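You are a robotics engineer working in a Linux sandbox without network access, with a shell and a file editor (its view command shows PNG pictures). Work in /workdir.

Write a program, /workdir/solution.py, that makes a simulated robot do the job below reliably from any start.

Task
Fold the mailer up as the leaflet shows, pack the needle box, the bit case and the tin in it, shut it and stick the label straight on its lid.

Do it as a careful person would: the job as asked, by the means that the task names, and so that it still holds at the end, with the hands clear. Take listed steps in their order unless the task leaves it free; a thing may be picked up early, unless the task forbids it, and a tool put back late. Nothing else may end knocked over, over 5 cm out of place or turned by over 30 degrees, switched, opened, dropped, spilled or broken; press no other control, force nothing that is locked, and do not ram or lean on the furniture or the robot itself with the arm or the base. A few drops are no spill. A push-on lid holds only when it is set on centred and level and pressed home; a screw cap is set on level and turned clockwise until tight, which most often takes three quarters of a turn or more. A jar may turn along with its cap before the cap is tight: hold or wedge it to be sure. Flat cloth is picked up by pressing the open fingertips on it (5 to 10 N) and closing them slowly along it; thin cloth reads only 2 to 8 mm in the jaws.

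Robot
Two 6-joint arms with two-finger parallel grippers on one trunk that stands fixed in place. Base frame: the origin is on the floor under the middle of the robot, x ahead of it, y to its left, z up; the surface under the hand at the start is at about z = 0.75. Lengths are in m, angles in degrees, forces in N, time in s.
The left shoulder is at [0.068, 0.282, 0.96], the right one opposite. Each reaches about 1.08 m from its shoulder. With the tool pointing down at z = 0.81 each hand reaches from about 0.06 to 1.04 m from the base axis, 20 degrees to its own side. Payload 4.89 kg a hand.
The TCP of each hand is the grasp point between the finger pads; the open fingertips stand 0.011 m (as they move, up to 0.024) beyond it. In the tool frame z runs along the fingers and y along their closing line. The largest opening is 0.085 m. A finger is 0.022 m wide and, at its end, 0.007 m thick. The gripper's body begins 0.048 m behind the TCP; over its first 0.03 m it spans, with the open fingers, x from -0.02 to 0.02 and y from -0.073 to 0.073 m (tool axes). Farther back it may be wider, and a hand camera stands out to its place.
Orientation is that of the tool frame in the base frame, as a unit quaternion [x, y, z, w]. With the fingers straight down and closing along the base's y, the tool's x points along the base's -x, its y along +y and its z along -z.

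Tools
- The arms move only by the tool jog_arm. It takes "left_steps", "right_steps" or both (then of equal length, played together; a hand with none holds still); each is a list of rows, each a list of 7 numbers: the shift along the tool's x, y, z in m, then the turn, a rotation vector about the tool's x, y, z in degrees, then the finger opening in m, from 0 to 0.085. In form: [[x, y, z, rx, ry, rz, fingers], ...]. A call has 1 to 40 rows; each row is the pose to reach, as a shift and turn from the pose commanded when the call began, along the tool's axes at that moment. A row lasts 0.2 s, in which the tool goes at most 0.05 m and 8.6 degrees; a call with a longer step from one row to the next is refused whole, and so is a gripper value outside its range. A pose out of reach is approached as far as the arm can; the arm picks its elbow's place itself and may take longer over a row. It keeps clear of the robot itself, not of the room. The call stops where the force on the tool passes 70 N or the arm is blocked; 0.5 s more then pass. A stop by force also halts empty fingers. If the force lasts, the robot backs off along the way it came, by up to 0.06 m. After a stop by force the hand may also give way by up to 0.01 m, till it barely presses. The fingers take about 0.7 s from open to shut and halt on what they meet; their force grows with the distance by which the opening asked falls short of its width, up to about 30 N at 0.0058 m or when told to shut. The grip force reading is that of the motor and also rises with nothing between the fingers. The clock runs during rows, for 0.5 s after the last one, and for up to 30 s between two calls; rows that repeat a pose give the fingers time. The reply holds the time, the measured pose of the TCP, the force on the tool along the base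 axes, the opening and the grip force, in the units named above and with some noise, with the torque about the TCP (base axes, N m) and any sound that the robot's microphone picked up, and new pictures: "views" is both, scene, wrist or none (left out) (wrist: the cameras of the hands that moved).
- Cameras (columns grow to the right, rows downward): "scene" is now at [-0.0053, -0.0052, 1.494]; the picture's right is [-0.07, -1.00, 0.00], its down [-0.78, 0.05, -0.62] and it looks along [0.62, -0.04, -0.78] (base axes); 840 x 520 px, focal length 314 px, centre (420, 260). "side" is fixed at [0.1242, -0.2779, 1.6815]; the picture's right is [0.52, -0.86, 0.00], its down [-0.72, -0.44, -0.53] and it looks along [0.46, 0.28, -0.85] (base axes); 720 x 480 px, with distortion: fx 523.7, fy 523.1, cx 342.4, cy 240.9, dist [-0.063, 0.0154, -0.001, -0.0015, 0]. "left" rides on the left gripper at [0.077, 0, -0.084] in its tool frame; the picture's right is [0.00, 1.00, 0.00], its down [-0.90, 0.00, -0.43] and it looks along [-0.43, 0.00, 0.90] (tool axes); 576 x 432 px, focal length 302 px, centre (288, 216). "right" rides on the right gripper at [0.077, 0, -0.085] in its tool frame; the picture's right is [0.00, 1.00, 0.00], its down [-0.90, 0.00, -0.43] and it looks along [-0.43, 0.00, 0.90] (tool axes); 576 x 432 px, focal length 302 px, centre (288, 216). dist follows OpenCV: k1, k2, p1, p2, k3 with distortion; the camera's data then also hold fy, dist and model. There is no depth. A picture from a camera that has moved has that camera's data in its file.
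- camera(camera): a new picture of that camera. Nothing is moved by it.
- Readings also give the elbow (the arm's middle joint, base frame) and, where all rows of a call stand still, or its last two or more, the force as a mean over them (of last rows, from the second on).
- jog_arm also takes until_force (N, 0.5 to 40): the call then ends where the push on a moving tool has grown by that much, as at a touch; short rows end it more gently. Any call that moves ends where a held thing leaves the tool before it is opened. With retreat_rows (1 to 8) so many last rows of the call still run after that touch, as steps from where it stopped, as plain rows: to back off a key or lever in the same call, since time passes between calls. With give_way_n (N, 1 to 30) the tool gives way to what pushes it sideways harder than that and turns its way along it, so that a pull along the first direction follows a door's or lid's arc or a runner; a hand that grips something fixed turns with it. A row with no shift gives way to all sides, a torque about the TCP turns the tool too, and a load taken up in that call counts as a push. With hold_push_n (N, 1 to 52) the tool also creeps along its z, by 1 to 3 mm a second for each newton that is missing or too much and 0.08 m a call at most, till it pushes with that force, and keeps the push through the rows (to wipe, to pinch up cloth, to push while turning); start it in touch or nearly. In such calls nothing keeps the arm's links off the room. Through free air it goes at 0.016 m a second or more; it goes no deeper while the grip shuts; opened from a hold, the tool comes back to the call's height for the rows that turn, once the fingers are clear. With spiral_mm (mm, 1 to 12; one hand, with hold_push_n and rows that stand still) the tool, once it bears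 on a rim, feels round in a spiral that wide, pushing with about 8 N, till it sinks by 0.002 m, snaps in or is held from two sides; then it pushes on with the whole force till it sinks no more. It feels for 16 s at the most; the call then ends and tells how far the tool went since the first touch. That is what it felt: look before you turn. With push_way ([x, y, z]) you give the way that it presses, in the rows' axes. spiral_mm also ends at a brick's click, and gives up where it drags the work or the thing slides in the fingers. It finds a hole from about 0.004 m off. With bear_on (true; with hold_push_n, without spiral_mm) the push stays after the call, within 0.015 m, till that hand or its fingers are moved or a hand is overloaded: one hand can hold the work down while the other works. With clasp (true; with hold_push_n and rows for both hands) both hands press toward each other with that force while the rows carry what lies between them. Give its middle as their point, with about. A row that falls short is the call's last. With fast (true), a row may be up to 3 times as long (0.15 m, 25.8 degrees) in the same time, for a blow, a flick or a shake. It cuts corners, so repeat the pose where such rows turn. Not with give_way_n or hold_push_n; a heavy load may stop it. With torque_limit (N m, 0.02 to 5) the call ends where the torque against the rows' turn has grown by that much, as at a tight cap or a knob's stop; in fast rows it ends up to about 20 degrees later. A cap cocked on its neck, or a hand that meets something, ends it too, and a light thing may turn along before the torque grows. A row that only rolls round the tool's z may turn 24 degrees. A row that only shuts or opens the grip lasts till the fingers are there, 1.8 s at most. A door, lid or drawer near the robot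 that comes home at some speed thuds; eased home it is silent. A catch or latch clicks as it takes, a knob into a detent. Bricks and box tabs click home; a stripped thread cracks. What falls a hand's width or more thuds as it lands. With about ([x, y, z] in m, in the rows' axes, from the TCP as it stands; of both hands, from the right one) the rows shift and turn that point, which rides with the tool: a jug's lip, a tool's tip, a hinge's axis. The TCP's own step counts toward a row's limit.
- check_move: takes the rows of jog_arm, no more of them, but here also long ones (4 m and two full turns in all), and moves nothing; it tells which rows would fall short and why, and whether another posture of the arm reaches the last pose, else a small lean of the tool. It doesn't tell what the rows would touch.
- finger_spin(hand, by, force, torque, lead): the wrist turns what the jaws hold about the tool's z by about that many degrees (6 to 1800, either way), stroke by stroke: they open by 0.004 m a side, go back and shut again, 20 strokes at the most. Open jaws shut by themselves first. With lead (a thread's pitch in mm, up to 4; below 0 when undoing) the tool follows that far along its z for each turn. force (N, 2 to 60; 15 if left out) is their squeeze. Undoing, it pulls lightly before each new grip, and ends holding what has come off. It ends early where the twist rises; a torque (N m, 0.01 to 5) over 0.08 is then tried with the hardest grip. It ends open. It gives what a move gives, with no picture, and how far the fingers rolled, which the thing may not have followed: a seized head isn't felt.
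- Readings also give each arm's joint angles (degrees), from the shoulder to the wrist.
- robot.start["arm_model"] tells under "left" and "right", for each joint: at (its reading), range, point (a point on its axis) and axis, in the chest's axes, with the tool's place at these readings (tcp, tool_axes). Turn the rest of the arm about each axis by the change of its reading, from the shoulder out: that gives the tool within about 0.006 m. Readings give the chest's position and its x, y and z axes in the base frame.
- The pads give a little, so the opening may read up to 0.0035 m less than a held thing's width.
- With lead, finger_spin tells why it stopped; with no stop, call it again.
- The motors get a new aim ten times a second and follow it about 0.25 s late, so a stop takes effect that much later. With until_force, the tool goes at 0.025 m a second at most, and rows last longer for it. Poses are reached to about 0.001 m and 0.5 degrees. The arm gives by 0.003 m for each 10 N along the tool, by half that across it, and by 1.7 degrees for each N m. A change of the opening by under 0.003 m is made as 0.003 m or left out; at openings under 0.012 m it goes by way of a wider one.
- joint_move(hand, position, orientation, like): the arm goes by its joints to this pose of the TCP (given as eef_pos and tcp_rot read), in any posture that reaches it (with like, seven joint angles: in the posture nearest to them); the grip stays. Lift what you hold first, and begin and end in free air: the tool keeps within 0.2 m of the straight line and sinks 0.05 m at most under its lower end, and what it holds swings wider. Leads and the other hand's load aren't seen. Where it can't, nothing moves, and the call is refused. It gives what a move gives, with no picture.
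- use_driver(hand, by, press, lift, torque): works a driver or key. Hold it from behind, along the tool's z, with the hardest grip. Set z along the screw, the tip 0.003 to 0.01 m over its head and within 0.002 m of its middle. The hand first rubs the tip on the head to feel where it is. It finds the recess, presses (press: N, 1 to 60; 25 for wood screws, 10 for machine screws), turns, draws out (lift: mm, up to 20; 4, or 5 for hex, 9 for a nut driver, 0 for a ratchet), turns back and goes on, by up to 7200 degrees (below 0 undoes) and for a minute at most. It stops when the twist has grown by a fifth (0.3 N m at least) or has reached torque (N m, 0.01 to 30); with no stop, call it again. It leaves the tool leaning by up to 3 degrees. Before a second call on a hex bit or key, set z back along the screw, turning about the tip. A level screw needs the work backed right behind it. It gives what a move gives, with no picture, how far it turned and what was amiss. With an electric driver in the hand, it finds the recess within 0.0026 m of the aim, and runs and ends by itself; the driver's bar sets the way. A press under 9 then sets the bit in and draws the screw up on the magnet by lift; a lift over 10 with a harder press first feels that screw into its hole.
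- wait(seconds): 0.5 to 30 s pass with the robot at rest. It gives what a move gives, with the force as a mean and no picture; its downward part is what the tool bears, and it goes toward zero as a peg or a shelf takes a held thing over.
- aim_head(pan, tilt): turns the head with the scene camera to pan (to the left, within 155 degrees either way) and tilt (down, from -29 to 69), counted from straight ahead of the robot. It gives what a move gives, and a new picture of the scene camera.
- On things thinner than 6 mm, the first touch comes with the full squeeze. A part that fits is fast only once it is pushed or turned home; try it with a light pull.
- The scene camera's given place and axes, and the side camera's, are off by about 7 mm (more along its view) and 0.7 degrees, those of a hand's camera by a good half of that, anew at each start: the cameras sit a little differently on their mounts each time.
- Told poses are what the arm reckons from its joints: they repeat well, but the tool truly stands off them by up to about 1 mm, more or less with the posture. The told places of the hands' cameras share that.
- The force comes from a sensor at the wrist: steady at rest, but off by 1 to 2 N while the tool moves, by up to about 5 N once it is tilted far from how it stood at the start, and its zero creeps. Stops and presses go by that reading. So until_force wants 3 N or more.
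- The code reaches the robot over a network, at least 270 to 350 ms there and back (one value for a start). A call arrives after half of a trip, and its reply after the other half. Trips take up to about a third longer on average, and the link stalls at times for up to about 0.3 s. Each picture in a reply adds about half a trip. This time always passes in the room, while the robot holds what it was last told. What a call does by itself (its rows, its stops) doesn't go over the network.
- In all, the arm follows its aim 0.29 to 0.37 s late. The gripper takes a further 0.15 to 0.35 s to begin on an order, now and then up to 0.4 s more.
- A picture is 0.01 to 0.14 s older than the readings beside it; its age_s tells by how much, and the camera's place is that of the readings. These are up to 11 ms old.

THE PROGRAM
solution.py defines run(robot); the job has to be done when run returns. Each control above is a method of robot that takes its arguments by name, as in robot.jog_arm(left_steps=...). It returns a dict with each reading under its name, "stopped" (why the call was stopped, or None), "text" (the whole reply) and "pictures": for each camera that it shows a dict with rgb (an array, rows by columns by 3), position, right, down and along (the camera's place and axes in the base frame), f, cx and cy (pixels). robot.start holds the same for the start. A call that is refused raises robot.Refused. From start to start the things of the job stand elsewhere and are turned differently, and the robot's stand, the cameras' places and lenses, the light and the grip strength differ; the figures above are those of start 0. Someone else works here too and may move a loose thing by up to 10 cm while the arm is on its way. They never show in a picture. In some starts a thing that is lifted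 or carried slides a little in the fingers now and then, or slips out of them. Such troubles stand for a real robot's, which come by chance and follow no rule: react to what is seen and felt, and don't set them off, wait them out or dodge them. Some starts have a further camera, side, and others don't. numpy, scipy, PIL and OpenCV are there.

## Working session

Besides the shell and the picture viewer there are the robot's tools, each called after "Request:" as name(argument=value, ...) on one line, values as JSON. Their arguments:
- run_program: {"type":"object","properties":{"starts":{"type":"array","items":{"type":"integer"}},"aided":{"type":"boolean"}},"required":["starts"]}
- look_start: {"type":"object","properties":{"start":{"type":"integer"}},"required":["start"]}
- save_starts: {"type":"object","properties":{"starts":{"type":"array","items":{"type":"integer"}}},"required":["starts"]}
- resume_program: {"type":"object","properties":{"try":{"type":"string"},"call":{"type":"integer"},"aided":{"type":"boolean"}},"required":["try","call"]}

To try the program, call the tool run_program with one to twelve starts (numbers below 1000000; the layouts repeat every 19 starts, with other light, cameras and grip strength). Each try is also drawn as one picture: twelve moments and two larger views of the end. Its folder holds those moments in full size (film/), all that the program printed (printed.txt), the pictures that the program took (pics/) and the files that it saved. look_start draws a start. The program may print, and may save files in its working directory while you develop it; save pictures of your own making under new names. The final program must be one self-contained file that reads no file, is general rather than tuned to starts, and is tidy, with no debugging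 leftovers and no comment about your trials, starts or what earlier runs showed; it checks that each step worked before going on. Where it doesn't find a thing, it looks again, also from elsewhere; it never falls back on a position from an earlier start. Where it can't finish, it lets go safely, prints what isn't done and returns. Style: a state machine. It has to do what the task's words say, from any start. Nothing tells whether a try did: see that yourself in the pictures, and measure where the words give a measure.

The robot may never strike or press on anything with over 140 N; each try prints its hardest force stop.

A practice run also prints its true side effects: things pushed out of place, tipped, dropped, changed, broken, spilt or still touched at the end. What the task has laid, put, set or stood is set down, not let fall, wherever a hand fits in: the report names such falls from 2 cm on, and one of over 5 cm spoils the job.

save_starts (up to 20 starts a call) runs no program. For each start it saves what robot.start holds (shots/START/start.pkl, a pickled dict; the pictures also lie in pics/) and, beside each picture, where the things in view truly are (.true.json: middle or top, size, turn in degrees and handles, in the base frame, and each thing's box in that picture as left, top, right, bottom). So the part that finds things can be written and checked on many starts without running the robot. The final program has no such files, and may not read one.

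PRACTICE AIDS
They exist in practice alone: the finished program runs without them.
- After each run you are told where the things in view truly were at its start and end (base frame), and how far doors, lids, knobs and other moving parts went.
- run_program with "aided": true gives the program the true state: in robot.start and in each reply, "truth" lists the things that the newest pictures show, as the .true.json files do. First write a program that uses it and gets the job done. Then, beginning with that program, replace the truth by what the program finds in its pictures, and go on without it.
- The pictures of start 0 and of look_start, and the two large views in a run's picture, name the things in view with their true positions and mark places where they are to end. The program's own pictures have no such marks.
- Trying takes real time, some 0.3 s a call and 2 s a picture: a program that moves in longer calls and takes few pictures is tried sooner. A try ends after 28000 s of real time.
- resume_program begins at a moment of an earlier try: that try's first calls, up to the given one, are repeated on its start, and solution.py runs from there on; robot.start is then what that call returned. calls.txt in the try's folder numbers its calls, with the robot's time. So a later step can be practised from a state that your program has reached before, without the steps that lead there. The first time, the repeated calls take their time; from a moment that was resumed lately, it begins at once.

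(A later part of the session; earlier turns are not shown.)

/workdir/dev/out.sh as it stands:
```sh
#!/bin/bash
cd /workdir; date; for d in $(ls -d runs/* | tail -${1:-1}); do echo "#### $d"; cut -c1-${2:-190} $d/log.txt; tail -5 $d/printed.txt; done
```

```bash
/workdir/dev/out.sh 3 | sed 's/ g0.0//'
```

```text
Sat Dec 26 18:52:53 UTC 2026
#### runs/009_start12
[10.1] hold: l tip[-0.6, 184.2, 8.5] F[-3.1, -5.2, 31.3] g22.9 M[0.521, 0.069, 0.752] -82.0 t0
[18.2] pre: r tip[150.6, 182.6, -0.4] F[9.3, -1.3, 1.6] M[0.521, 0.069, 0.752] -82.0 t0
[22.5] arc: r tip[133.2, 182.8, 40.9] F[7.5, -3.8, 4.9] M[0.521, 0.069, 0.752] -82.0 t0 RLW=44.9
[24.5] let go: r tip[163.5, 182.9, 38.1] F[0.2, -0.3, -0.5] M[0.521, 0.069, 0.752] -82.0 t0 RLW=18.1
[28.5] to 50: r tip[128.0, 183.3, 37.7] F[9.8, -4.2, 9.2] M[0.521, 0.069, 0.752] -82.0 t0 RLW=53.8
[30.6] to 90: r tip[93.8, 184.0, 42.7] F[2.1, 0.3, -0.7] M[0.521, 0.069, 0.752] -82.0 t0 RLW=90.8
[32.3] to 110: r tip[78.0, 183.8, 42.1] F[1.9, 0.9, 0.0] M[0.521, 0.069, 0.752] -82.0 t0 RLW=107.6
[35.2] to 38: r tip[135.5, 183.4, 24.5] F[0.4, -0.1, -0.2] M[0.521, 0.069, 0.752] -82.0 t0 RLW=54.7
[38.6] to 130: r tip[64.0, 183.6, 34.0] F[2.5, 0.2, 0.0] M[0.521, 0.069, 0.752] -82.0 t0 RLW=128.5
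[41.7] to 46: r tip[128.6, 183.7, 30.1] F[0.4, 0.2, -0.1] M[0.521, 0.069, 0.752] -82.0 t0 RLW=65.8
[45.0] to 145: r tip[56.1, 183.8, 26.3] F[1.1, 0.0, 1.3] M[0.521, 0.069, 0.752] -82.0 t0 RLW=142.9
[46.5] to 160: r tip[50.4, 184.1, 16.1] F[1.8, -0.6, 1.2] M[0.521, 0.069, 0.752] -82.0 t0 RLW=160.1
[48.0] to 170: r tip[47.9, 183.8, 9.1] F[2.4, 1.1, 2.7] M[0.521, 0.069, 0.752] -82.0 t0 RLW=172.0
[49.3] to 176: r tip[47.7, 184.0, 8.4] F[3.7, -1.0, 11.1] M[0.521, 0.069, 0.752] -82.0 t0 RLW=172.0
[52.4] released: r tip[139.7, 183.4, 19.6] F[0.1, -0.5, 0.6] M[0.521, 0.069, 0.752] -82.0 t0 RLW=96.3
#### runs/009_start15
[9.6] hold: l tip[15.1, -83.9, 8.4] F[-1.9, -3.1, 30.4] g31.5 M[0.632, -0.062, 0.751] -87.0 t0
[17.5] pre: r tip[149.3, -84.5, -0.9] F[12.2, -1.2, 2.2] M[0.632, -0.062, 0.752] -87.0 t0
[21.9] arc: r tip[134.9, -84.2, 33.8] F[7.9, -2.0, 6.0] M[0.632, -0.062, 0.752] -87.0 t0 RFE=44.8
[23.0] let go: r tip[161.9, -84.1, 31.0] F[0.2, 0.2, -0.1] M[0.632, -0.062, 0.752] -87.0 t0 RFE=18.1
[27.1] to 50: r tip[131.1, -84.7, 29.7] F[8.8, -4.5, 10.0] M[0.632, -0.062, 0.752] -86.0 t0 RFE=51.7
[29.3] to 90: r tip[102.5, -84.3, 41.1] F[1.7, -3.9, 14.7] M[0.632, -0.061, 0.752] -86.0 t0 RFE=87.7
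[31.0] to 110: r tip[89.0, -84.1, 34.2] F[1.2, -0.6, 0.0] M[0.632, -0.061, 0.752] -86.0 t0 RFE=107.1
[34.0] to 38: r tip[135.4, -84.4, 19.9] F[-0.5, 0.2, 0.1] M[0.632, -0.061, 0.752] -86.0 t0 RFE=54.3
[37.0] to 110: r tip[88.7, -84.2, 34.0] F[0.9, 0.7, 0.6] M[0.632, -0.061, 0.752] -86.0 t0 RFE=107.6
[49.8] waited: r tip[88.7, -84.3, 33.9] F[0.7, 0.4, 0.4] M[0.633, -0.062, 0.752] -86.0 t0 RFE=107.6
[52.7] to 38: r tip[135.9, -83.9, 19.7] F[-0.2, -0.1, 0.3] M[0.633, -0.062, 0.752] -86.0 t0 RFE=63.1
[56.1] to 130: r tip[77.8, -84.2, 28.7] F[1.1, 0.2, 0.7] M[0.633, -0.062, 0.752] -86.0 t0 RFE=126.4
[59.2] to 46: r tip[130.3, -84.4, 24.4] F[-0.6, 0.5, 0.6] M[0.633, -0.062, 0.752] -86.0 t0 RFE=68.2
[62.6] to 145: r tip[70.7, -84.1, 21.4] F[1.0, 0.2, 0.7] M[0.633, -0.062, 0.752] -86.0 t0 RFE=142.5
[64.1] to 160: r tip[65.9, -83.9, 13.0] F[1.0, -0.7, 1.3] M[0.633, -0.062, 0.752] -86.0 t0 RFE=160.3
[65.7] to 170: r tip[64.3, -84.2, 7.4] F[1.4, 0.5, 2.9] M[0.633, -0.062, 0.752] -86.0 t0 RFE=172.0
[67.1] to 176: r tip[64.4, -84.4, 6.7] F[2.9, -0.5, 8.2] M[0.633, -0.062, 0.752] -86.0 t0 RFE=172.0
[70.2] released: r tip[139.8, -84.7, 15.4] F[-0.3, -0.1, 0.5] M[0.633, -0.062, 0.752] -86.0 t0 RFE=96.6
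#### runs/009_start4
[9.2] hold: l tip[25.3, 32.1, 9.3] F[0.3, -7.6, 44.1] g53.2 M[0.556, -0.055, 0.751] -92.0 t0
[16.6] pre: r tip[24.7, -126.6, -0.5] F[-0.3, -12.9, 4.7] M[0.556, -0.055, 0.751] -92.0 t0
[20.6] arc: r tip[24.8, -112.2, 40.3] F[0.2, -10.7, 3.9] M[0.556, -0.055, 0.751] -92.0 t0 FW=37.6
[21.8] let go: r tip[25.4, -139.7, 39.5] F[-0.0, 0.5, 0.3] M[0.556, -0.055, 0.751] -92.0 t0 FW=13.5
[25.9] to 50: r tip[24.5, -102.7, 42.5] F[2.7, -16.2, 13.8] M[0.556, -0.055, 0.751] -92.0 t0 FW=46.7
[28.1] to 90: r tip[24.1, -60.0, 59.6] F[4.5, -3.3, 23.2] M[0.557, -0.055, 0.751] -92.0 t0 FW=89.0
[29.9] to 110: r tip[24.8, -43.5, 47.4] F[3.2, -2.1, 3.8] M[0.557, -0.055, 0.751] -92.0 t0 FW=107.2
[32.9] to 38: r tip[24.9, -109.0, 30.1] F[1.9, 0.7, 1.7] M[0.557, -0.055, 0.751] -92.0 t0 FW=54.1
[35.9] to 110: r tip[24.8, -43.0, 46.1] F[1.4, -2.8, 1.0] M[0.557, -0.055, 0.751] -92.0 t0 FW=107.8
[48.7] waited: r tip[25.1, -42.8, 46.3] F[1.6, -1.8, 1.6] M[0.557, -0.055, 0.751] -92.0 t0 FW=107.7
[51.7] to 38: r tip[24.9, -109.1, 30.1] F[2.5, 1.0, 1.5] M[0.557, -0.055, 0.751] -92.0 t0 FW=63.0
[55.1] to 130: r tip[24.5, -27.4, 39.1] F[1.8, -1.1, 4.5] M[0.557, -0.055, 0.751] -92.0 t0 FW=127.1
[58.3] to 46: r tip[24.6, -100.7, 35.4] F[1.8, 1.0, 1.3] M[0.557, -0.055, 0.751] -92.0 t0 FW=68.3
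[61.7] to 145: r tip[24.7, -19.8, 31.4] F[1.5, -5.0, 7.7] M[0.557, -0.055, 0.751] -92.0 t0 FW=139.2 RFE=-7.8 LFE=-7.8
[63.3] to 160: r tip[24.7, -14.6, 24.7] F[2.7, -11.0, 19.8] M[0.557, -0.055, 0.751] -92.0 t0 FW=149.1 RFE=-32.9 LFE=-32.9
[64.9] to 170: r tip[24.7, -10.5, 17.0] F[2.5, -6.5, 20.3] M[0.557, -0.055, 0.751] -92.0 t0 FW=160.6 RFE=-75.2 LFE=-75.2
[66.2] to 176: r tip[24.8, -10.3, 16.2] F[4.6, -10.6, 29.6] M[0.557, -0.055, 0.751] -92.0 t0 FW=161.6 RFE=-78.7 LFE=-78.7
[69.4] released: r tip[25.3, -115.3, 25.2] F[1.8, 1.1, 1.4] M[0.557, -0.055, 0.751] -92.0 t0 FW=91.0 RFE=-39.8 LFE=-39.8
```

```bash
cd /workdir; ls; ls dev runs; cat dev/lib0.py
```

```text
dev
pics
runs
shots
solution.py
start0
dev:
e1.py
e2.py
lib0.py
lib1.py
mk.sh
mont.py
out.sh
vis.py

runs:
002_start4
003_start4
004_start4
005_start10
005_start12
005_start15
005_start16
005_start4
005_start5
006_start12
006_start15
006_start16
006_start4
007_start12
007_start15
007_start4
008_start16
008_start4
009_start12
009_start15
009_start4
import numpy as np, cv2, json, pickle
from scipy.spatial.transform import Rotation as Rot, Slerp

def unit(v):
    v=np.asarray(v,float); return v/np.linalg.norm(v)
def frame_zy(z,y):
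    z=unit(z); y=np.asarray(y,float); y=unit(y-z*(y@z)); return np.column_stack([np.cross(y,z),y,z])
def frame_zx(z,x):
    z=unit(z); x=np.asarray(x,float); x=unit(x-z*(x@z)); return np.column_stack([x,np.cross(z,x),z])
def rot(axis,deg): return Rot.from_rotvec(unit(axis)*np.radians(deg)).as_matrix()
CAM_P=np.array([0.077,0,-0.084]); CAM_R=np.column_stack([[0,1,0],unit([-0.9,0,-0.43]),unit([-0.43,0,0.9])])
def cam_pose(eye,target,right):
    z=unit(np.array(target)-eye); C=frame_zx(z,right); R=C@CAM_R.T
    return np.array(eye)-R@CAM_P,R

class Bot:
    def __init__(s,robot):
        s.r=robot; s.last=robot.start; s.cmd={}; s.gap={}
        for h in('left','right'):
            s.sync(h); s.gap[h]=min(0.085,max(0,s.last[h+'_finger_gap']))
        s.n=0
    def pose(s,h): return np.array(s.last[h+'_eef_pos']),Rot.from_quat(s.last[h+'_tcp_rot']).as_matrix()
    def sync(s,h): s.cmd[h]=s.pose(h)
    def force(s,h): return np.array(s.last[h+'_contact_force'])
    def play(s,paths,**kw):
        """paths: hand -> list of (p,R,gap), one per row."""
        n=max(len(v) for v in paths.values())
        paths={h:list(v)+[v[-1]]*(n-len(v)) for h,v in paths.items()}
        for i in range(0,n,40):
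            args={}
            for h,v in paths.items():
                p0,R0=s.cmd[h]
                args[h+'_steps']=[[*map(float,R0.T@(p-p0)),*map(float,np.degrees(Rot.from_matrix(R0.T@R).as_rotvec())),float(g)] for p,R,g in v[i:i+40]]
            k=dict(kw)
            if i+40<n: k.pop('views',None)
            s.last=s.r.jog_arm(**args,**k); s.n+=1
            for h,v in paths.items():
                p,R,g=v[i:i+40][-1]; s.cmd[h]=(p,R); s.gap[h]=g
            if s.last['stopped']:
                'changed by as' in s.last['stopped'] or print('STOP',s.last['stopped'][:120])
                for h in paths: s.sync(h)
                break
        return s.last
    def line(s,h,keys,v=0.04,w=8.0):
        out=[]; p0,R0=s.cmd[h]; g0=s.gap[h]
        for key in keys:
            p,R,g=key[:3]
            vv=key[3] if len(key)>3 else v
            p=p0 if p is None else np.asarray(p,float); R=R0 if R is None else R; g=g0 if g is None else g
            rv=Rot.from_matrix(R0.T@R).as_rotvec()
            n=int(max(1,np.ceil(np.linalg.norm(p-p0)/vv),np.ceil(np.degrees(np.linalg.norm(rv))/w)))
            for i in range(1,n+1):
                t=i/n; out.append((p0+(p-p0)*t,R0@Rot.from_rotvec(rv*t).as_matrix(),g))
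            p0,R0,g0=p,R,g
        return out
    def go(s,v=0.04,w=8.0,left=None,right=None,**kw):
        paths={h:s.line(h,k,v,w) for h,k in(('left',left),('right',right)) if k}
        r=s.play(paths,**kw)
        for h in paths:
            p,R=s.pose(h); e=p-s.cmd[h][0]; a=np.degrees(Rot.from_matrix(R.T@s.cmd[h][1]).magnitude())
            if np.linalg.norm(e)>0.003 or a>2: print('  off',h,np.round(e*1000,1),round(a,1),'F',s.force(h))
        return r
```

```bash
cd /workdir; cat dev/lib1.py; cat dev/e2.py; cat dev/mk.sh dev/out.sh dev/mont.py dev/vis.py
```

```text
LOCAL={'mailer':(0,0),'mailer back wall':(0,54),'mailer front wall':(0,-54),'mailer lid':(0,121.6),'mailer tuck flap':(0,226.8)}
for sd,sg in(('left',-1),('right',1)):
    LOCAL.update({f'mailer {sd} back ear':(95*sg,88.6),f'mailer {sd} front ear':(95*sg,-88.6),f'mailer {sd} outer wall':(98.3*sg,0),f'mailer {sd} wall top':(166.3*sg,0),f'mailer {sd} inner wall':(173.1*sg,0),f'mailer {sd} lid wing':(87*sg,172.8)})
def truth_frame(tr):
    A=[];B=[]
    for t in tr:
        if t['name'] in LOCAL:
            A.append(np.array(LOCAL[t['name']])/1000); B.append(t.get('pivot',t['centre'])[:2])
    A=np.array(A);B=np.array(B); a=A-A.mean(0); b=B-B.mean(0)
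    th=np.arctan2((a[:,0]*b[:,1]-a[:,1]*b[:,0]).sum(),(a*b).sum()); R=rot([0,0,1],np.degrees(th))
    o=B.mean(0)-R[:2,:2]@A.mean(0)
    return np.array([o[0],o[1],0.75]),R
def tip_ext(g): return 0.011+np.sqrt(0.0575**2-(g/2-0.0057)**2)-0.044
class MF:
    def __init__(s,o,R): s.o=np.array(o); s.R=R
    def P(s,x,y,z): return s.o+s.R@np.array([x,y,z])/1000
    def loc(s,p): return s.R.T@(np.asarray(p)-s.o)*1000
    def ori(s,cam,lean=(0,0)):
        """tool pointing down, camera toward the azimuth cam (deg from x), hand leaning toward lean=(x,y) degrees"""
        R=frame_zx([0,0,-1],[np.cos(np.radians(cam)),np.sin(np.radians(cam)),0])
        a=np.hypot(*lean)
        if a>0: R=rot([-lean[1],lean[0],0],a)@R
        return s.R@R
    def tip(s,xyz,R,g=0.0,off=(0,0,0),v=None):
        p=s.P(*xyz)-R@(np.array([0,0,tip_ext(g)])+np.array(off)/1000)
        return (p,R,g) if v is None else (p,R,g,v)
def short(n): return ''.join(w[0] for w in n.split()[1:]).upper()
def angles(r):
    out=[]
    for t in r.get('truth',[]):
        if 'now' in t and abs(t['now'])>0.4: out.append(f"{short(t['name'])}={t['now']:.1f}")
        if t['name']=='mailer': out.append(f"M{t['centre']} {t['yaw']} t{t['tilt']}")
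    return ' '.join(out)
def extra(r):
    return [l[:150] for l in r['text'].split('\n') if not any(l.startswith(k) for k in('clock','left_','right_','chest','head','left joints','right joints','stops so far'))]
def rep(b,m,tag,h=None):
    r=b.last; s=f"[{r['clock']}] {tag}:"
    for hh in([h] if h else('left','right')):
        p,R=b.pose(hh); g=r[hh+'_finger_gap']
        s+=f" {hh[0]} tip{np.round(m.loc(p+R[:,2]*tip_ext(min(g,.085))),1).tolist()} F{np.round(m.R.T@b.force(hh),1).tolist()} g{g*1000:.1f}"
    print(s,angles(r),*[e for e in extra(r) if "changed by as much" not in e])

def look(b,cam='scene'):
    r=b.r.camera(camera=cam); print('    truth',angles(r)); return r
def tipof(b,m,h):
    p,R=b.pose(h); return m.loc(p+R[:,2]*tip_ext(min(b.last[h+'_finger_gap'],.085)))
def hold(b,h,n=15,rows=6):
    p,R=b.cmd[h]; b.play({h:[(p,R,b.gap[h])]*rows},hold_push_n=n,bear_on=True); b.sync(h)

LAYOUT={0: [0.626, -0.102], 1: [0.449, 0.074], 2: [0.743, 0.028], 3: [0.621, 0.134], 4: [0.556, -0.055], 5: [0.612, 0.031], 6: [0.7, 0.072], 7: [0.683, -0.043], 8: [0.672, -0.054], 9: [0.548, 0.004], 10: [0.515, -0.089], 11: [0.503, -0.057], 12: [0.521, 0.069], 13: [0.49, -0.159], 14: [0.672, -0.015], 15: [0.632, -0.062], 16: [0.54, -0.085], 17: [0.494, 0.116], 18: [0.627, -0.001]}
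def layout(robot):
    c=[t for t in robot.start['truth'] if t['name']=='mailer'][0]['centre']
    return min(LAYOUT,key=lambda k:np.hypot(*(np.array(LAYOUT[k])-c[:2])))
def lead(R,m,d,half=(11,7.5)):
    """tool-frame offset of the fingertip's edge that leads in the mailer-frame direction d"""
    t=R.T@(m.R@np.array([d[0],d[1],0.]))
    return (np.sign(t[0])*half[0],0,0) if abs(t[0])>abs(t[1]) else (0,np.sign(t[1])*half[1],0)
import builtins
def print(*a):
    with open('log.txt','a') as f: builtins.print(*a,file=f)
def az(d): return np.degrees(np.arctan2(d[1],d[0]))
class Hinge:
    """hinge point c (x,y), outward direction d of the flat panel"""
    def __init__(s,m,c,d,cam): s.m=m; s.c=np.array([c[0],c[1],0.]); s.d=np.array([d[0],d[1],0.]); s.cam=cam
    def pose(s,u,z,lean=0,v=None):
        R=s.m.ori(s.cam,tuple(s.d[:2]*lean))
        return s.m.tip(s.c+s.d*u+[0,0,z],R,0,lead(R,s.m,-s.d),v)
    def polar(s,r,a,lean=0,v=None): return s.pose(r*np.cos(np.radians(a))+1.5*np.sin(np.radians(a)),1.5-1.5*np.cos(np.radians(a))+r*np.sin(np.radians(a)),lean,v)
def edge_lift(b,h,H,L,top,lean=0,shrink=0,pre=1.5,step=3):
    m=H.m
    b.go(**{h:[H.pose(L+5,60),H.pose(L+5,4)]},views='scene')
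    b.go(**{h:[H.pose(L+5,-5)]},v=0.001,until_force=3); b.sync(h); z0=tipof(b,m,h)[2]
    b.go(**{h:[H.pose(L-8,z0+0.2)]},v=0.001,until_force=5); rep(b,m,'edge',h); b.sync(h)
    p,R=b.cmd[h]; u=(m.loc(p+R@(np.array([0,0,tip_ext(0)])+np.array(lead(R,m,-H.d))/1000))-H.c)@H.d
    print('  edge at',round(u,1),'z0',round(z0,1))
    r=u-pre
    b.play({h:[H.pose(r,z0)]*2})
    rep(b,m,'pre',h)
    A=[1,2.5]+list(np.arange(5,top+.1,step))
    for ch in(A[:6],A[6:11],A[11:]):
        if ch: b.play({h:[H.polar(r-shrink*(max(0,a-20)/30)**2,a,min(lean,a*0.8)) for a in ch]}); rep(b,m,f'arc {ch[-1]}',h)
def hold(b,h,n=15,rows=6):
    p,R=b.cmd[h]; b.play({h:[(p,R,b.gap[h])]*rows},hold_push_n=n,bear_on=True,push_way=[float(x) for x in R.T@[0,0,-1.]]); b.sync(h)
def unhold(b,h,dz=0.025):
    b.sync(h); p,R=b.cmd[h]; b.go(**{h:[(p+[0,0,dz],R,None)]}); b.sync(h)
def edge_lift(b,h,H,L,top,n=10,lean=0,shrink=0,step=4):
    m=H.m
    b.go(**{h:[H.pose(L+4,60),H.pose(L+4,2.5)]},views='scene')
    b.go(**{h:[H.pose(L+4,-5)]},v=0.001,until_force=3); b.sync(h); z0=tipof(b,m,h)[2]
    R=b.cmd[h][1]
    b.play({h:[H.pose(L+2,z0+.1),H.pose(L,z0+.1)]+[H.pose(L-1,z0+.1)]*4+[H.polar(L-1,a) for a in(1,2.5,4,6,8,11,14,17,20)]},hold_push_n=n,push_way=[float(x) for x in R.T@(m.R@-H.d)])
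    rep(b,m,'force arc',h); b.sync(h)
    p,R=b.cmd[h]; q=m.loc(p+R@(np.array([0,0,tip_ext(0)])+np.array(lead(R,m,-H.d))/1000))-H.c
    r=np.hypot(q@H.d,q[2]-1.5); print('  r',round(r,1),'z0',round(z0,1))
    A=list(np.arange(22,top+.1,step))
    for ch in(A[:2],A[2:5],A[5:]):
        if ch: b.play({h:[H.polar(r-shrink*(max(0,a-20)/30)**2,a,min(lean,(a-20)*1.5)) for a in ch]}); rep(b,m,f'arc {ch[-1]}',h)
def lead(R,m,d,half=(11,5.3)):
    t=R.T@(m.R@np.array([d[0],d[1],0.]))
    return (np.sign(t[0])*half[0],0,0) if abs(t[0])>abs(t[1]) else (0,np.sign(t[1])*half[1],0)
def edge_lift(b,h,H,L,top,pre=5.5):
    m=H.m
    b.go(**{h:[H.pose(L+4,60),H.pose(L+4,2.5)]},views='scene')
    b.go(**{h:[H.pose(L+4,-5)]},v=0.001,until_force=3); b.sync(h); z0=tipof(b,m,h)[2]
    r=L-pre
    b.play({h:[H.pose(u,z0-0.2) for u in(L+1,L-1,(L-1+r)/2,r,r)]}); rep(b,m,'pre',h)
    b.play({h:[H.polar(r-min(1,a/15),a) for a in [1,2.5,4.5]+list(np.arange(7,top+.1,3))]}); rep(b,m,'arc',h)
    b.go(**{h:[H.pose(L+12,L*np.sin(np.radians(top))-4)]}); rep(b,m,'let go',h)
def fold_pose(H,L,a,lean,s1=18):
    s=np.interp(a+lean,[55,90],[7,s1]); t=np.radians(a); u=np.radians(max(90-lean,a))
    return H.pose(L*np.cos(t)+1.5*np.sin(t)-s*np.cos(u),max(1.5+L*np.sin(t)-1.5*np.cos(t)-s*np.sin(u),1+11*np.sin(np.radians(lean))),lean)
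def run(robot):
    b=Bot(robot); k=layout(robot); h='right'
    m=MF(*truth_frame(robot.start['truth']))
    def holder(x,y,R,g=0,n=45):
        b.go(left=[m.tip((x,y,120),R,g),m.tip((x,y,15),R,g),m.tip((x,y,9),R,g)]); hold(b,'left',n); rep(b,m,'hold','left')
    def over(H,L,seq,lean,s1):
        a0=10; p=H.pose(L+8,8,lean)
        b.go(right=[H.pose(L+15,25,lean),p])
        for a in seq:
            if a=='w': b.last=robot.wait(seconds=12); rep(b,m,'waited',h); continue
            if a=='r': a=a0*0.45-12
            n=int(abs(a-a0)/9)+1
            b.play({h:[fold_pose(H,L,x,lean,s1) for x in np.linspace(a0,a,n+1)[1:]]+[fold_pose(H,L,a,lean,s1)]}); rep(b,m,f'to {a:.0f}',h); a0=a
            if np.linalg.norm(b.force(h))>25: break
        b.play({h:[fold_pose(H,L,x,lean,s1) for x in np.linspace(a0,30,12)[1:]]},views='scene'); rep(b,m,'released',h)
    b.go(right=[m.tip((100,-150,200),m.ori(0))])
    if k==4:
        H=Hinge(m,(25,-54),(0,-1),0); L=68.5
        holder(25,32,m.ori(-90,(0,40)),0.05)
        edge_lift(b,h,H,L,40); over(H,L,[50,90,110,'r',110,'w','r',130,'r',145,160,170,176],28,18)
    if k==15:
        H=Hinge(m,(95,-85),(1,0),90 if 0 else -90); L=49
        holder(15,-85,m.ori(180,(-35,0)),0.03,30)
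        edge_lift(b,h,H,L,46,4.5); over(H,L,[50,90,110,'r',110,'w','r',130,'r',145,160,170,176],28,12)
    if k==12:
        H=Hinge(m,(87,183),(1,0),-90); L=59
        holder(0,183,m.ori(180,(-35,0)),0.03,30)
        edge_lift(b,h,H,L,46,4.5); over(H,L,[50,90,110,'r',130,'r',145,160,170,176],28,14)
#!/bin/bash
cd /workdir; cat dev/lib0.py dev/lib1.py "$@" > solution.py; python3 -c "import ast;ast.parse(open('solution.py').read())"; date
#!/bin/bash
cd /workdir; date; for d in $(ls -d runs/* | tail -${1:-1}); do echo "#### $d"; cut -c1-${2:-190} $d/log.txt; tail -5 $d/printed.txt; done
import sys
from PIL import Image, ImageDraw
def mont(files,out,cols=3,rot=True,scale=1.0):
    ims=[]
    for f in files:
        im=Image.open(f).convert('RGB')
        if rot and ('_left' in f or '_right' in f): im=im.rotate(180)
        if scale!=1: im=im.resize((int(im.width*scale),int(im.height*scale)),Image.LANCZOS)
        d=ImageDraw.Draw(im); d.rectangle((0,0,110,12),fill='black'); d.text((2,0),f.split('/')[-1],fill='yellow'); ims.append(im)
    W=max(i.width for i in ims);H=max(i.height for i in ims)
    o=Image.new('RGB',(W*min(cols,len(ims)),H*((len(ims)+cols-1)//cols)))
    for i,im in enumerate(ims): o.paste(im,((i%cols)*W,(i//cols)*H))
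    o.save(out)
if __name__=='__main__':
    a=sys.argv[1:]; cols=3; scale=1.0; rot=True
    while a[0].startswith('-'):
        if a[0]=='-c': cols=int(a[1]); a=a[2:]
        elif a[0]=='-s': scale=float(a[1]); a=a[2:]
        elif a[0]=='-n': rot=False; a=a[1:]
    mont(a,'/tmp/m.png',cols,rot,scale)
import numpy as np, cv2, json
from PIL import Image
def load(f):
    c=json.load(open(f.replace('.png','.json')))
    c={k:(np.array(v) if isinstance(v,list) else v) for k,v in c.items()}
    c['rgb']=np.array(Image.open(f).convert('RGB')); return c
def project(c,P):
    d=np.asarray(P)-c['position']; z=d@c['along']; x=d@c['right']/z; y=d@c['down']/z
    if 'dist' in c:
        k1,k2,p1,p2,k3=c['dist']; r=x*x+y*y; f=1+k1*r+k2*r*r+k3*r**3
        x,y=x*f+2*p1*x*y+p2*(r+2*x*x),y*f+p1*(r+2*y*y)+2*p2*x*y
    return np.stack([c['cx']+c['f']*x,c['cy']+c.get('fy',c['f'])*y],-1)
def rect(c,o,ex,ey,xr,yr,res):
    X,Y=np.meshgrid(np.arange(xr[0],xr[1],res)+res/2,np.arange(yr[1],yr[0],-res)-res/2)
    uv=project(c,o+X[...,None]*ex+Y[...,None]*ey).astype(np.float32)-0.5
    return cv2.remap(c['rgb'],uv[...,0],uv[...,1],cv2.INTER_CUBIC)
```

```bash
cd /workdir; ls runs/002_start4 runs/002_start4/pics | head -60; ls start0/pics; cat runs/009_start4/log.txt | cut -c1-200
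```

```text
runs/002_start4:
calls.txt
film
film.png
pics
printed.txt
solution.py

runs/002_start4/pics:
000_left.json
000_left.png
000_right.json
000_right.png
000_scene.json
000_scene.png
000_side.json
000_side.png
002_right.json
002_right.png
003_right.json
003_right.png
005_right.json
005_right.png
006_right.json
006_right.png
007_right.json
007_right.png
009_right.json
009_right.png
010_right.json
010_right.png
011_right.json
011_right.png
013_right.json
013_right.png
014_right.json
014_right.png
016_right.json
016_right.png
017_right.json
017_right.png
020_right.json
020_right.png
021_right.json
021_right.png
022_right.json
022_right.png
025_right.json
025_right.png
027_scene.json
027_scene.png
000_left.json
000_left.png
000_right.json
000_right.png
000_scene.json
000_scene.png
000_side.json
000_side.png
[9.2] hold: l tip[25.3, 32.1, 9.3] F[0.3, -7.6, 44.1] g53.2 M[0.556, -0.055, 0.751] -92.0 t0
[16.6] pre: r tip[24.7, -126.6, -0.5] F[-0.3, -12.9, 4.7] g0.0 M[0.556, -0.055, 0.751] -92.0 t0
[20.6] arc: r tip[24.8, -112.2, 40.3] F[0.2, -10.7, 3.9] g0.0 M[0.556, -0.055, 0.751] -92.0 t0 FW=37.6
[21.8] let go: r tip[25.4, -139.7, 39.5] F[-0.0, 0.5, 0.3] g0.0 M[0.556, -0.055, 0.751] -92.0 t0 FW=13.5
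[25.9] to 50: r tip[24.5, -102.7, 42.5] F[2.7, -16.2, 13.8] g0.0 M[0.556, -0.055, 0.751] -92.0 t0 FW=46.7
[28.1] to 90: r tip[24.1, -60.0, 59.6] F[4.5, -3.3, 23.2] g0.0 M[0.557, -0.055, 0.751] -92.0 t0 FW=89.0
[29.9] to 110: r tip[24.8, -43.5, 47.4] F[3.2, -2.1, 3.8] g0.0 M[0.557, -0.055, 0.751] -92.0 t0 FW=107.2
[32.9] to 38: r tip[24.9, -109.0, 30.1] F[1.9, 0.7, 1.7] g0.0 M[0.557, -0.055, 0.751] -92.0 t0 FW=54.1
[35.9] to 110: r tip[24.8, -43.0, 46.1] F[1.4, -2.8, 1.0] g0.0 M[0.557, -0.055, 0.751] -92.0 t0 FW=107.8
[48.7] waited: r tip[25.1, -42.8, 46.3] F[1.6, -1.8, 1.6] g0.0 M[0.557, -0.055, 0.751] -92.0 t0 FW=107.7
[51.7] to 38: r tip[24.9, -109.1, 30.1] F[2.5, 1.0, 1.5] g0.0 M[0.557, -0.055, 0.751] -92.0 t0 FW=63.0
[55.1] to 130: r tip[24.5, -27.4, 39.1] F[1.8, -1.1, 4.5] g0.0 M[0.557, -0.055, 0.751] -92.0 t0 FW=127.1
[58.3] to 46: r tip[24.6, -100.7, 35.4] F[1.8, 1.0, 1.3] g0.0 M[0.557, -0.055, 0.751] -92.0 t0 FW=68.3
[61.7] to 145: r tip[24.7, -19.8, 31.4] F[1.5, -5.0, 7.7] g0.0 M[0.557, -0.055, 0.751] -92.0 t0 FW=139.2 RFE=-7.8 LFE=-7.8
[63.3] to 160: r tip[24.7, -14.6, 24.7] F[2.7, -11.0, 19.8] g0.0 M[0.557, -0.055, 0.751] -92.0 t0 FW=149.1 RFE=-32.9 LFE=-32.9
[64.9] to 170: r tip[24.7, -10.5, 17.0] F[2.5, -6.5, 20.3] g0.0 M[0.557, -0.055, 0.751] -92.0 t0 FW=160.6 RFE=-75.2 LFE=-75.2
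[66.2] to 176: r tip[24.8, -10.3, 16.2] F[4.6, -10.6, 29.6] g0.0 M[0.557, -0.055, 0.751] -92.0 t0 FW=161.6 RFE=-78.7 LFE=-78.7
[69.4] released: r tip[25.3, -115.3, 25.2] F[1.8, 1.1, 1.4] g0.0 M[0.557, -0.055, 0.751] -92.0 t0 FW=91.0 RFE=-39.8 LFE=-39.8
```

View /workdir/start0/pics/000_scene.png

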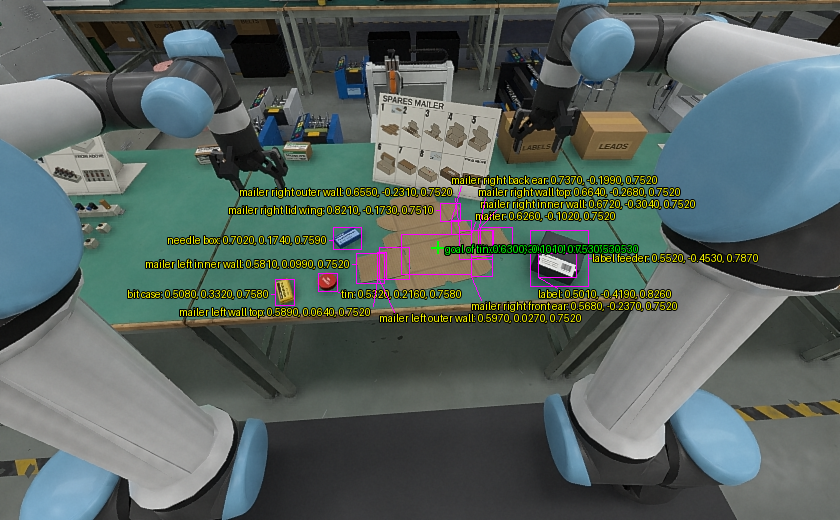

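```bash
cd /workdir; python3 dev/mont.py -c 4 -s 0.7 runs/002_start4/pics/0{02,03,05,06,07,09,10,11,13,14,16,17,20,21,22,25}_right.png
```

```text
(no output)
```

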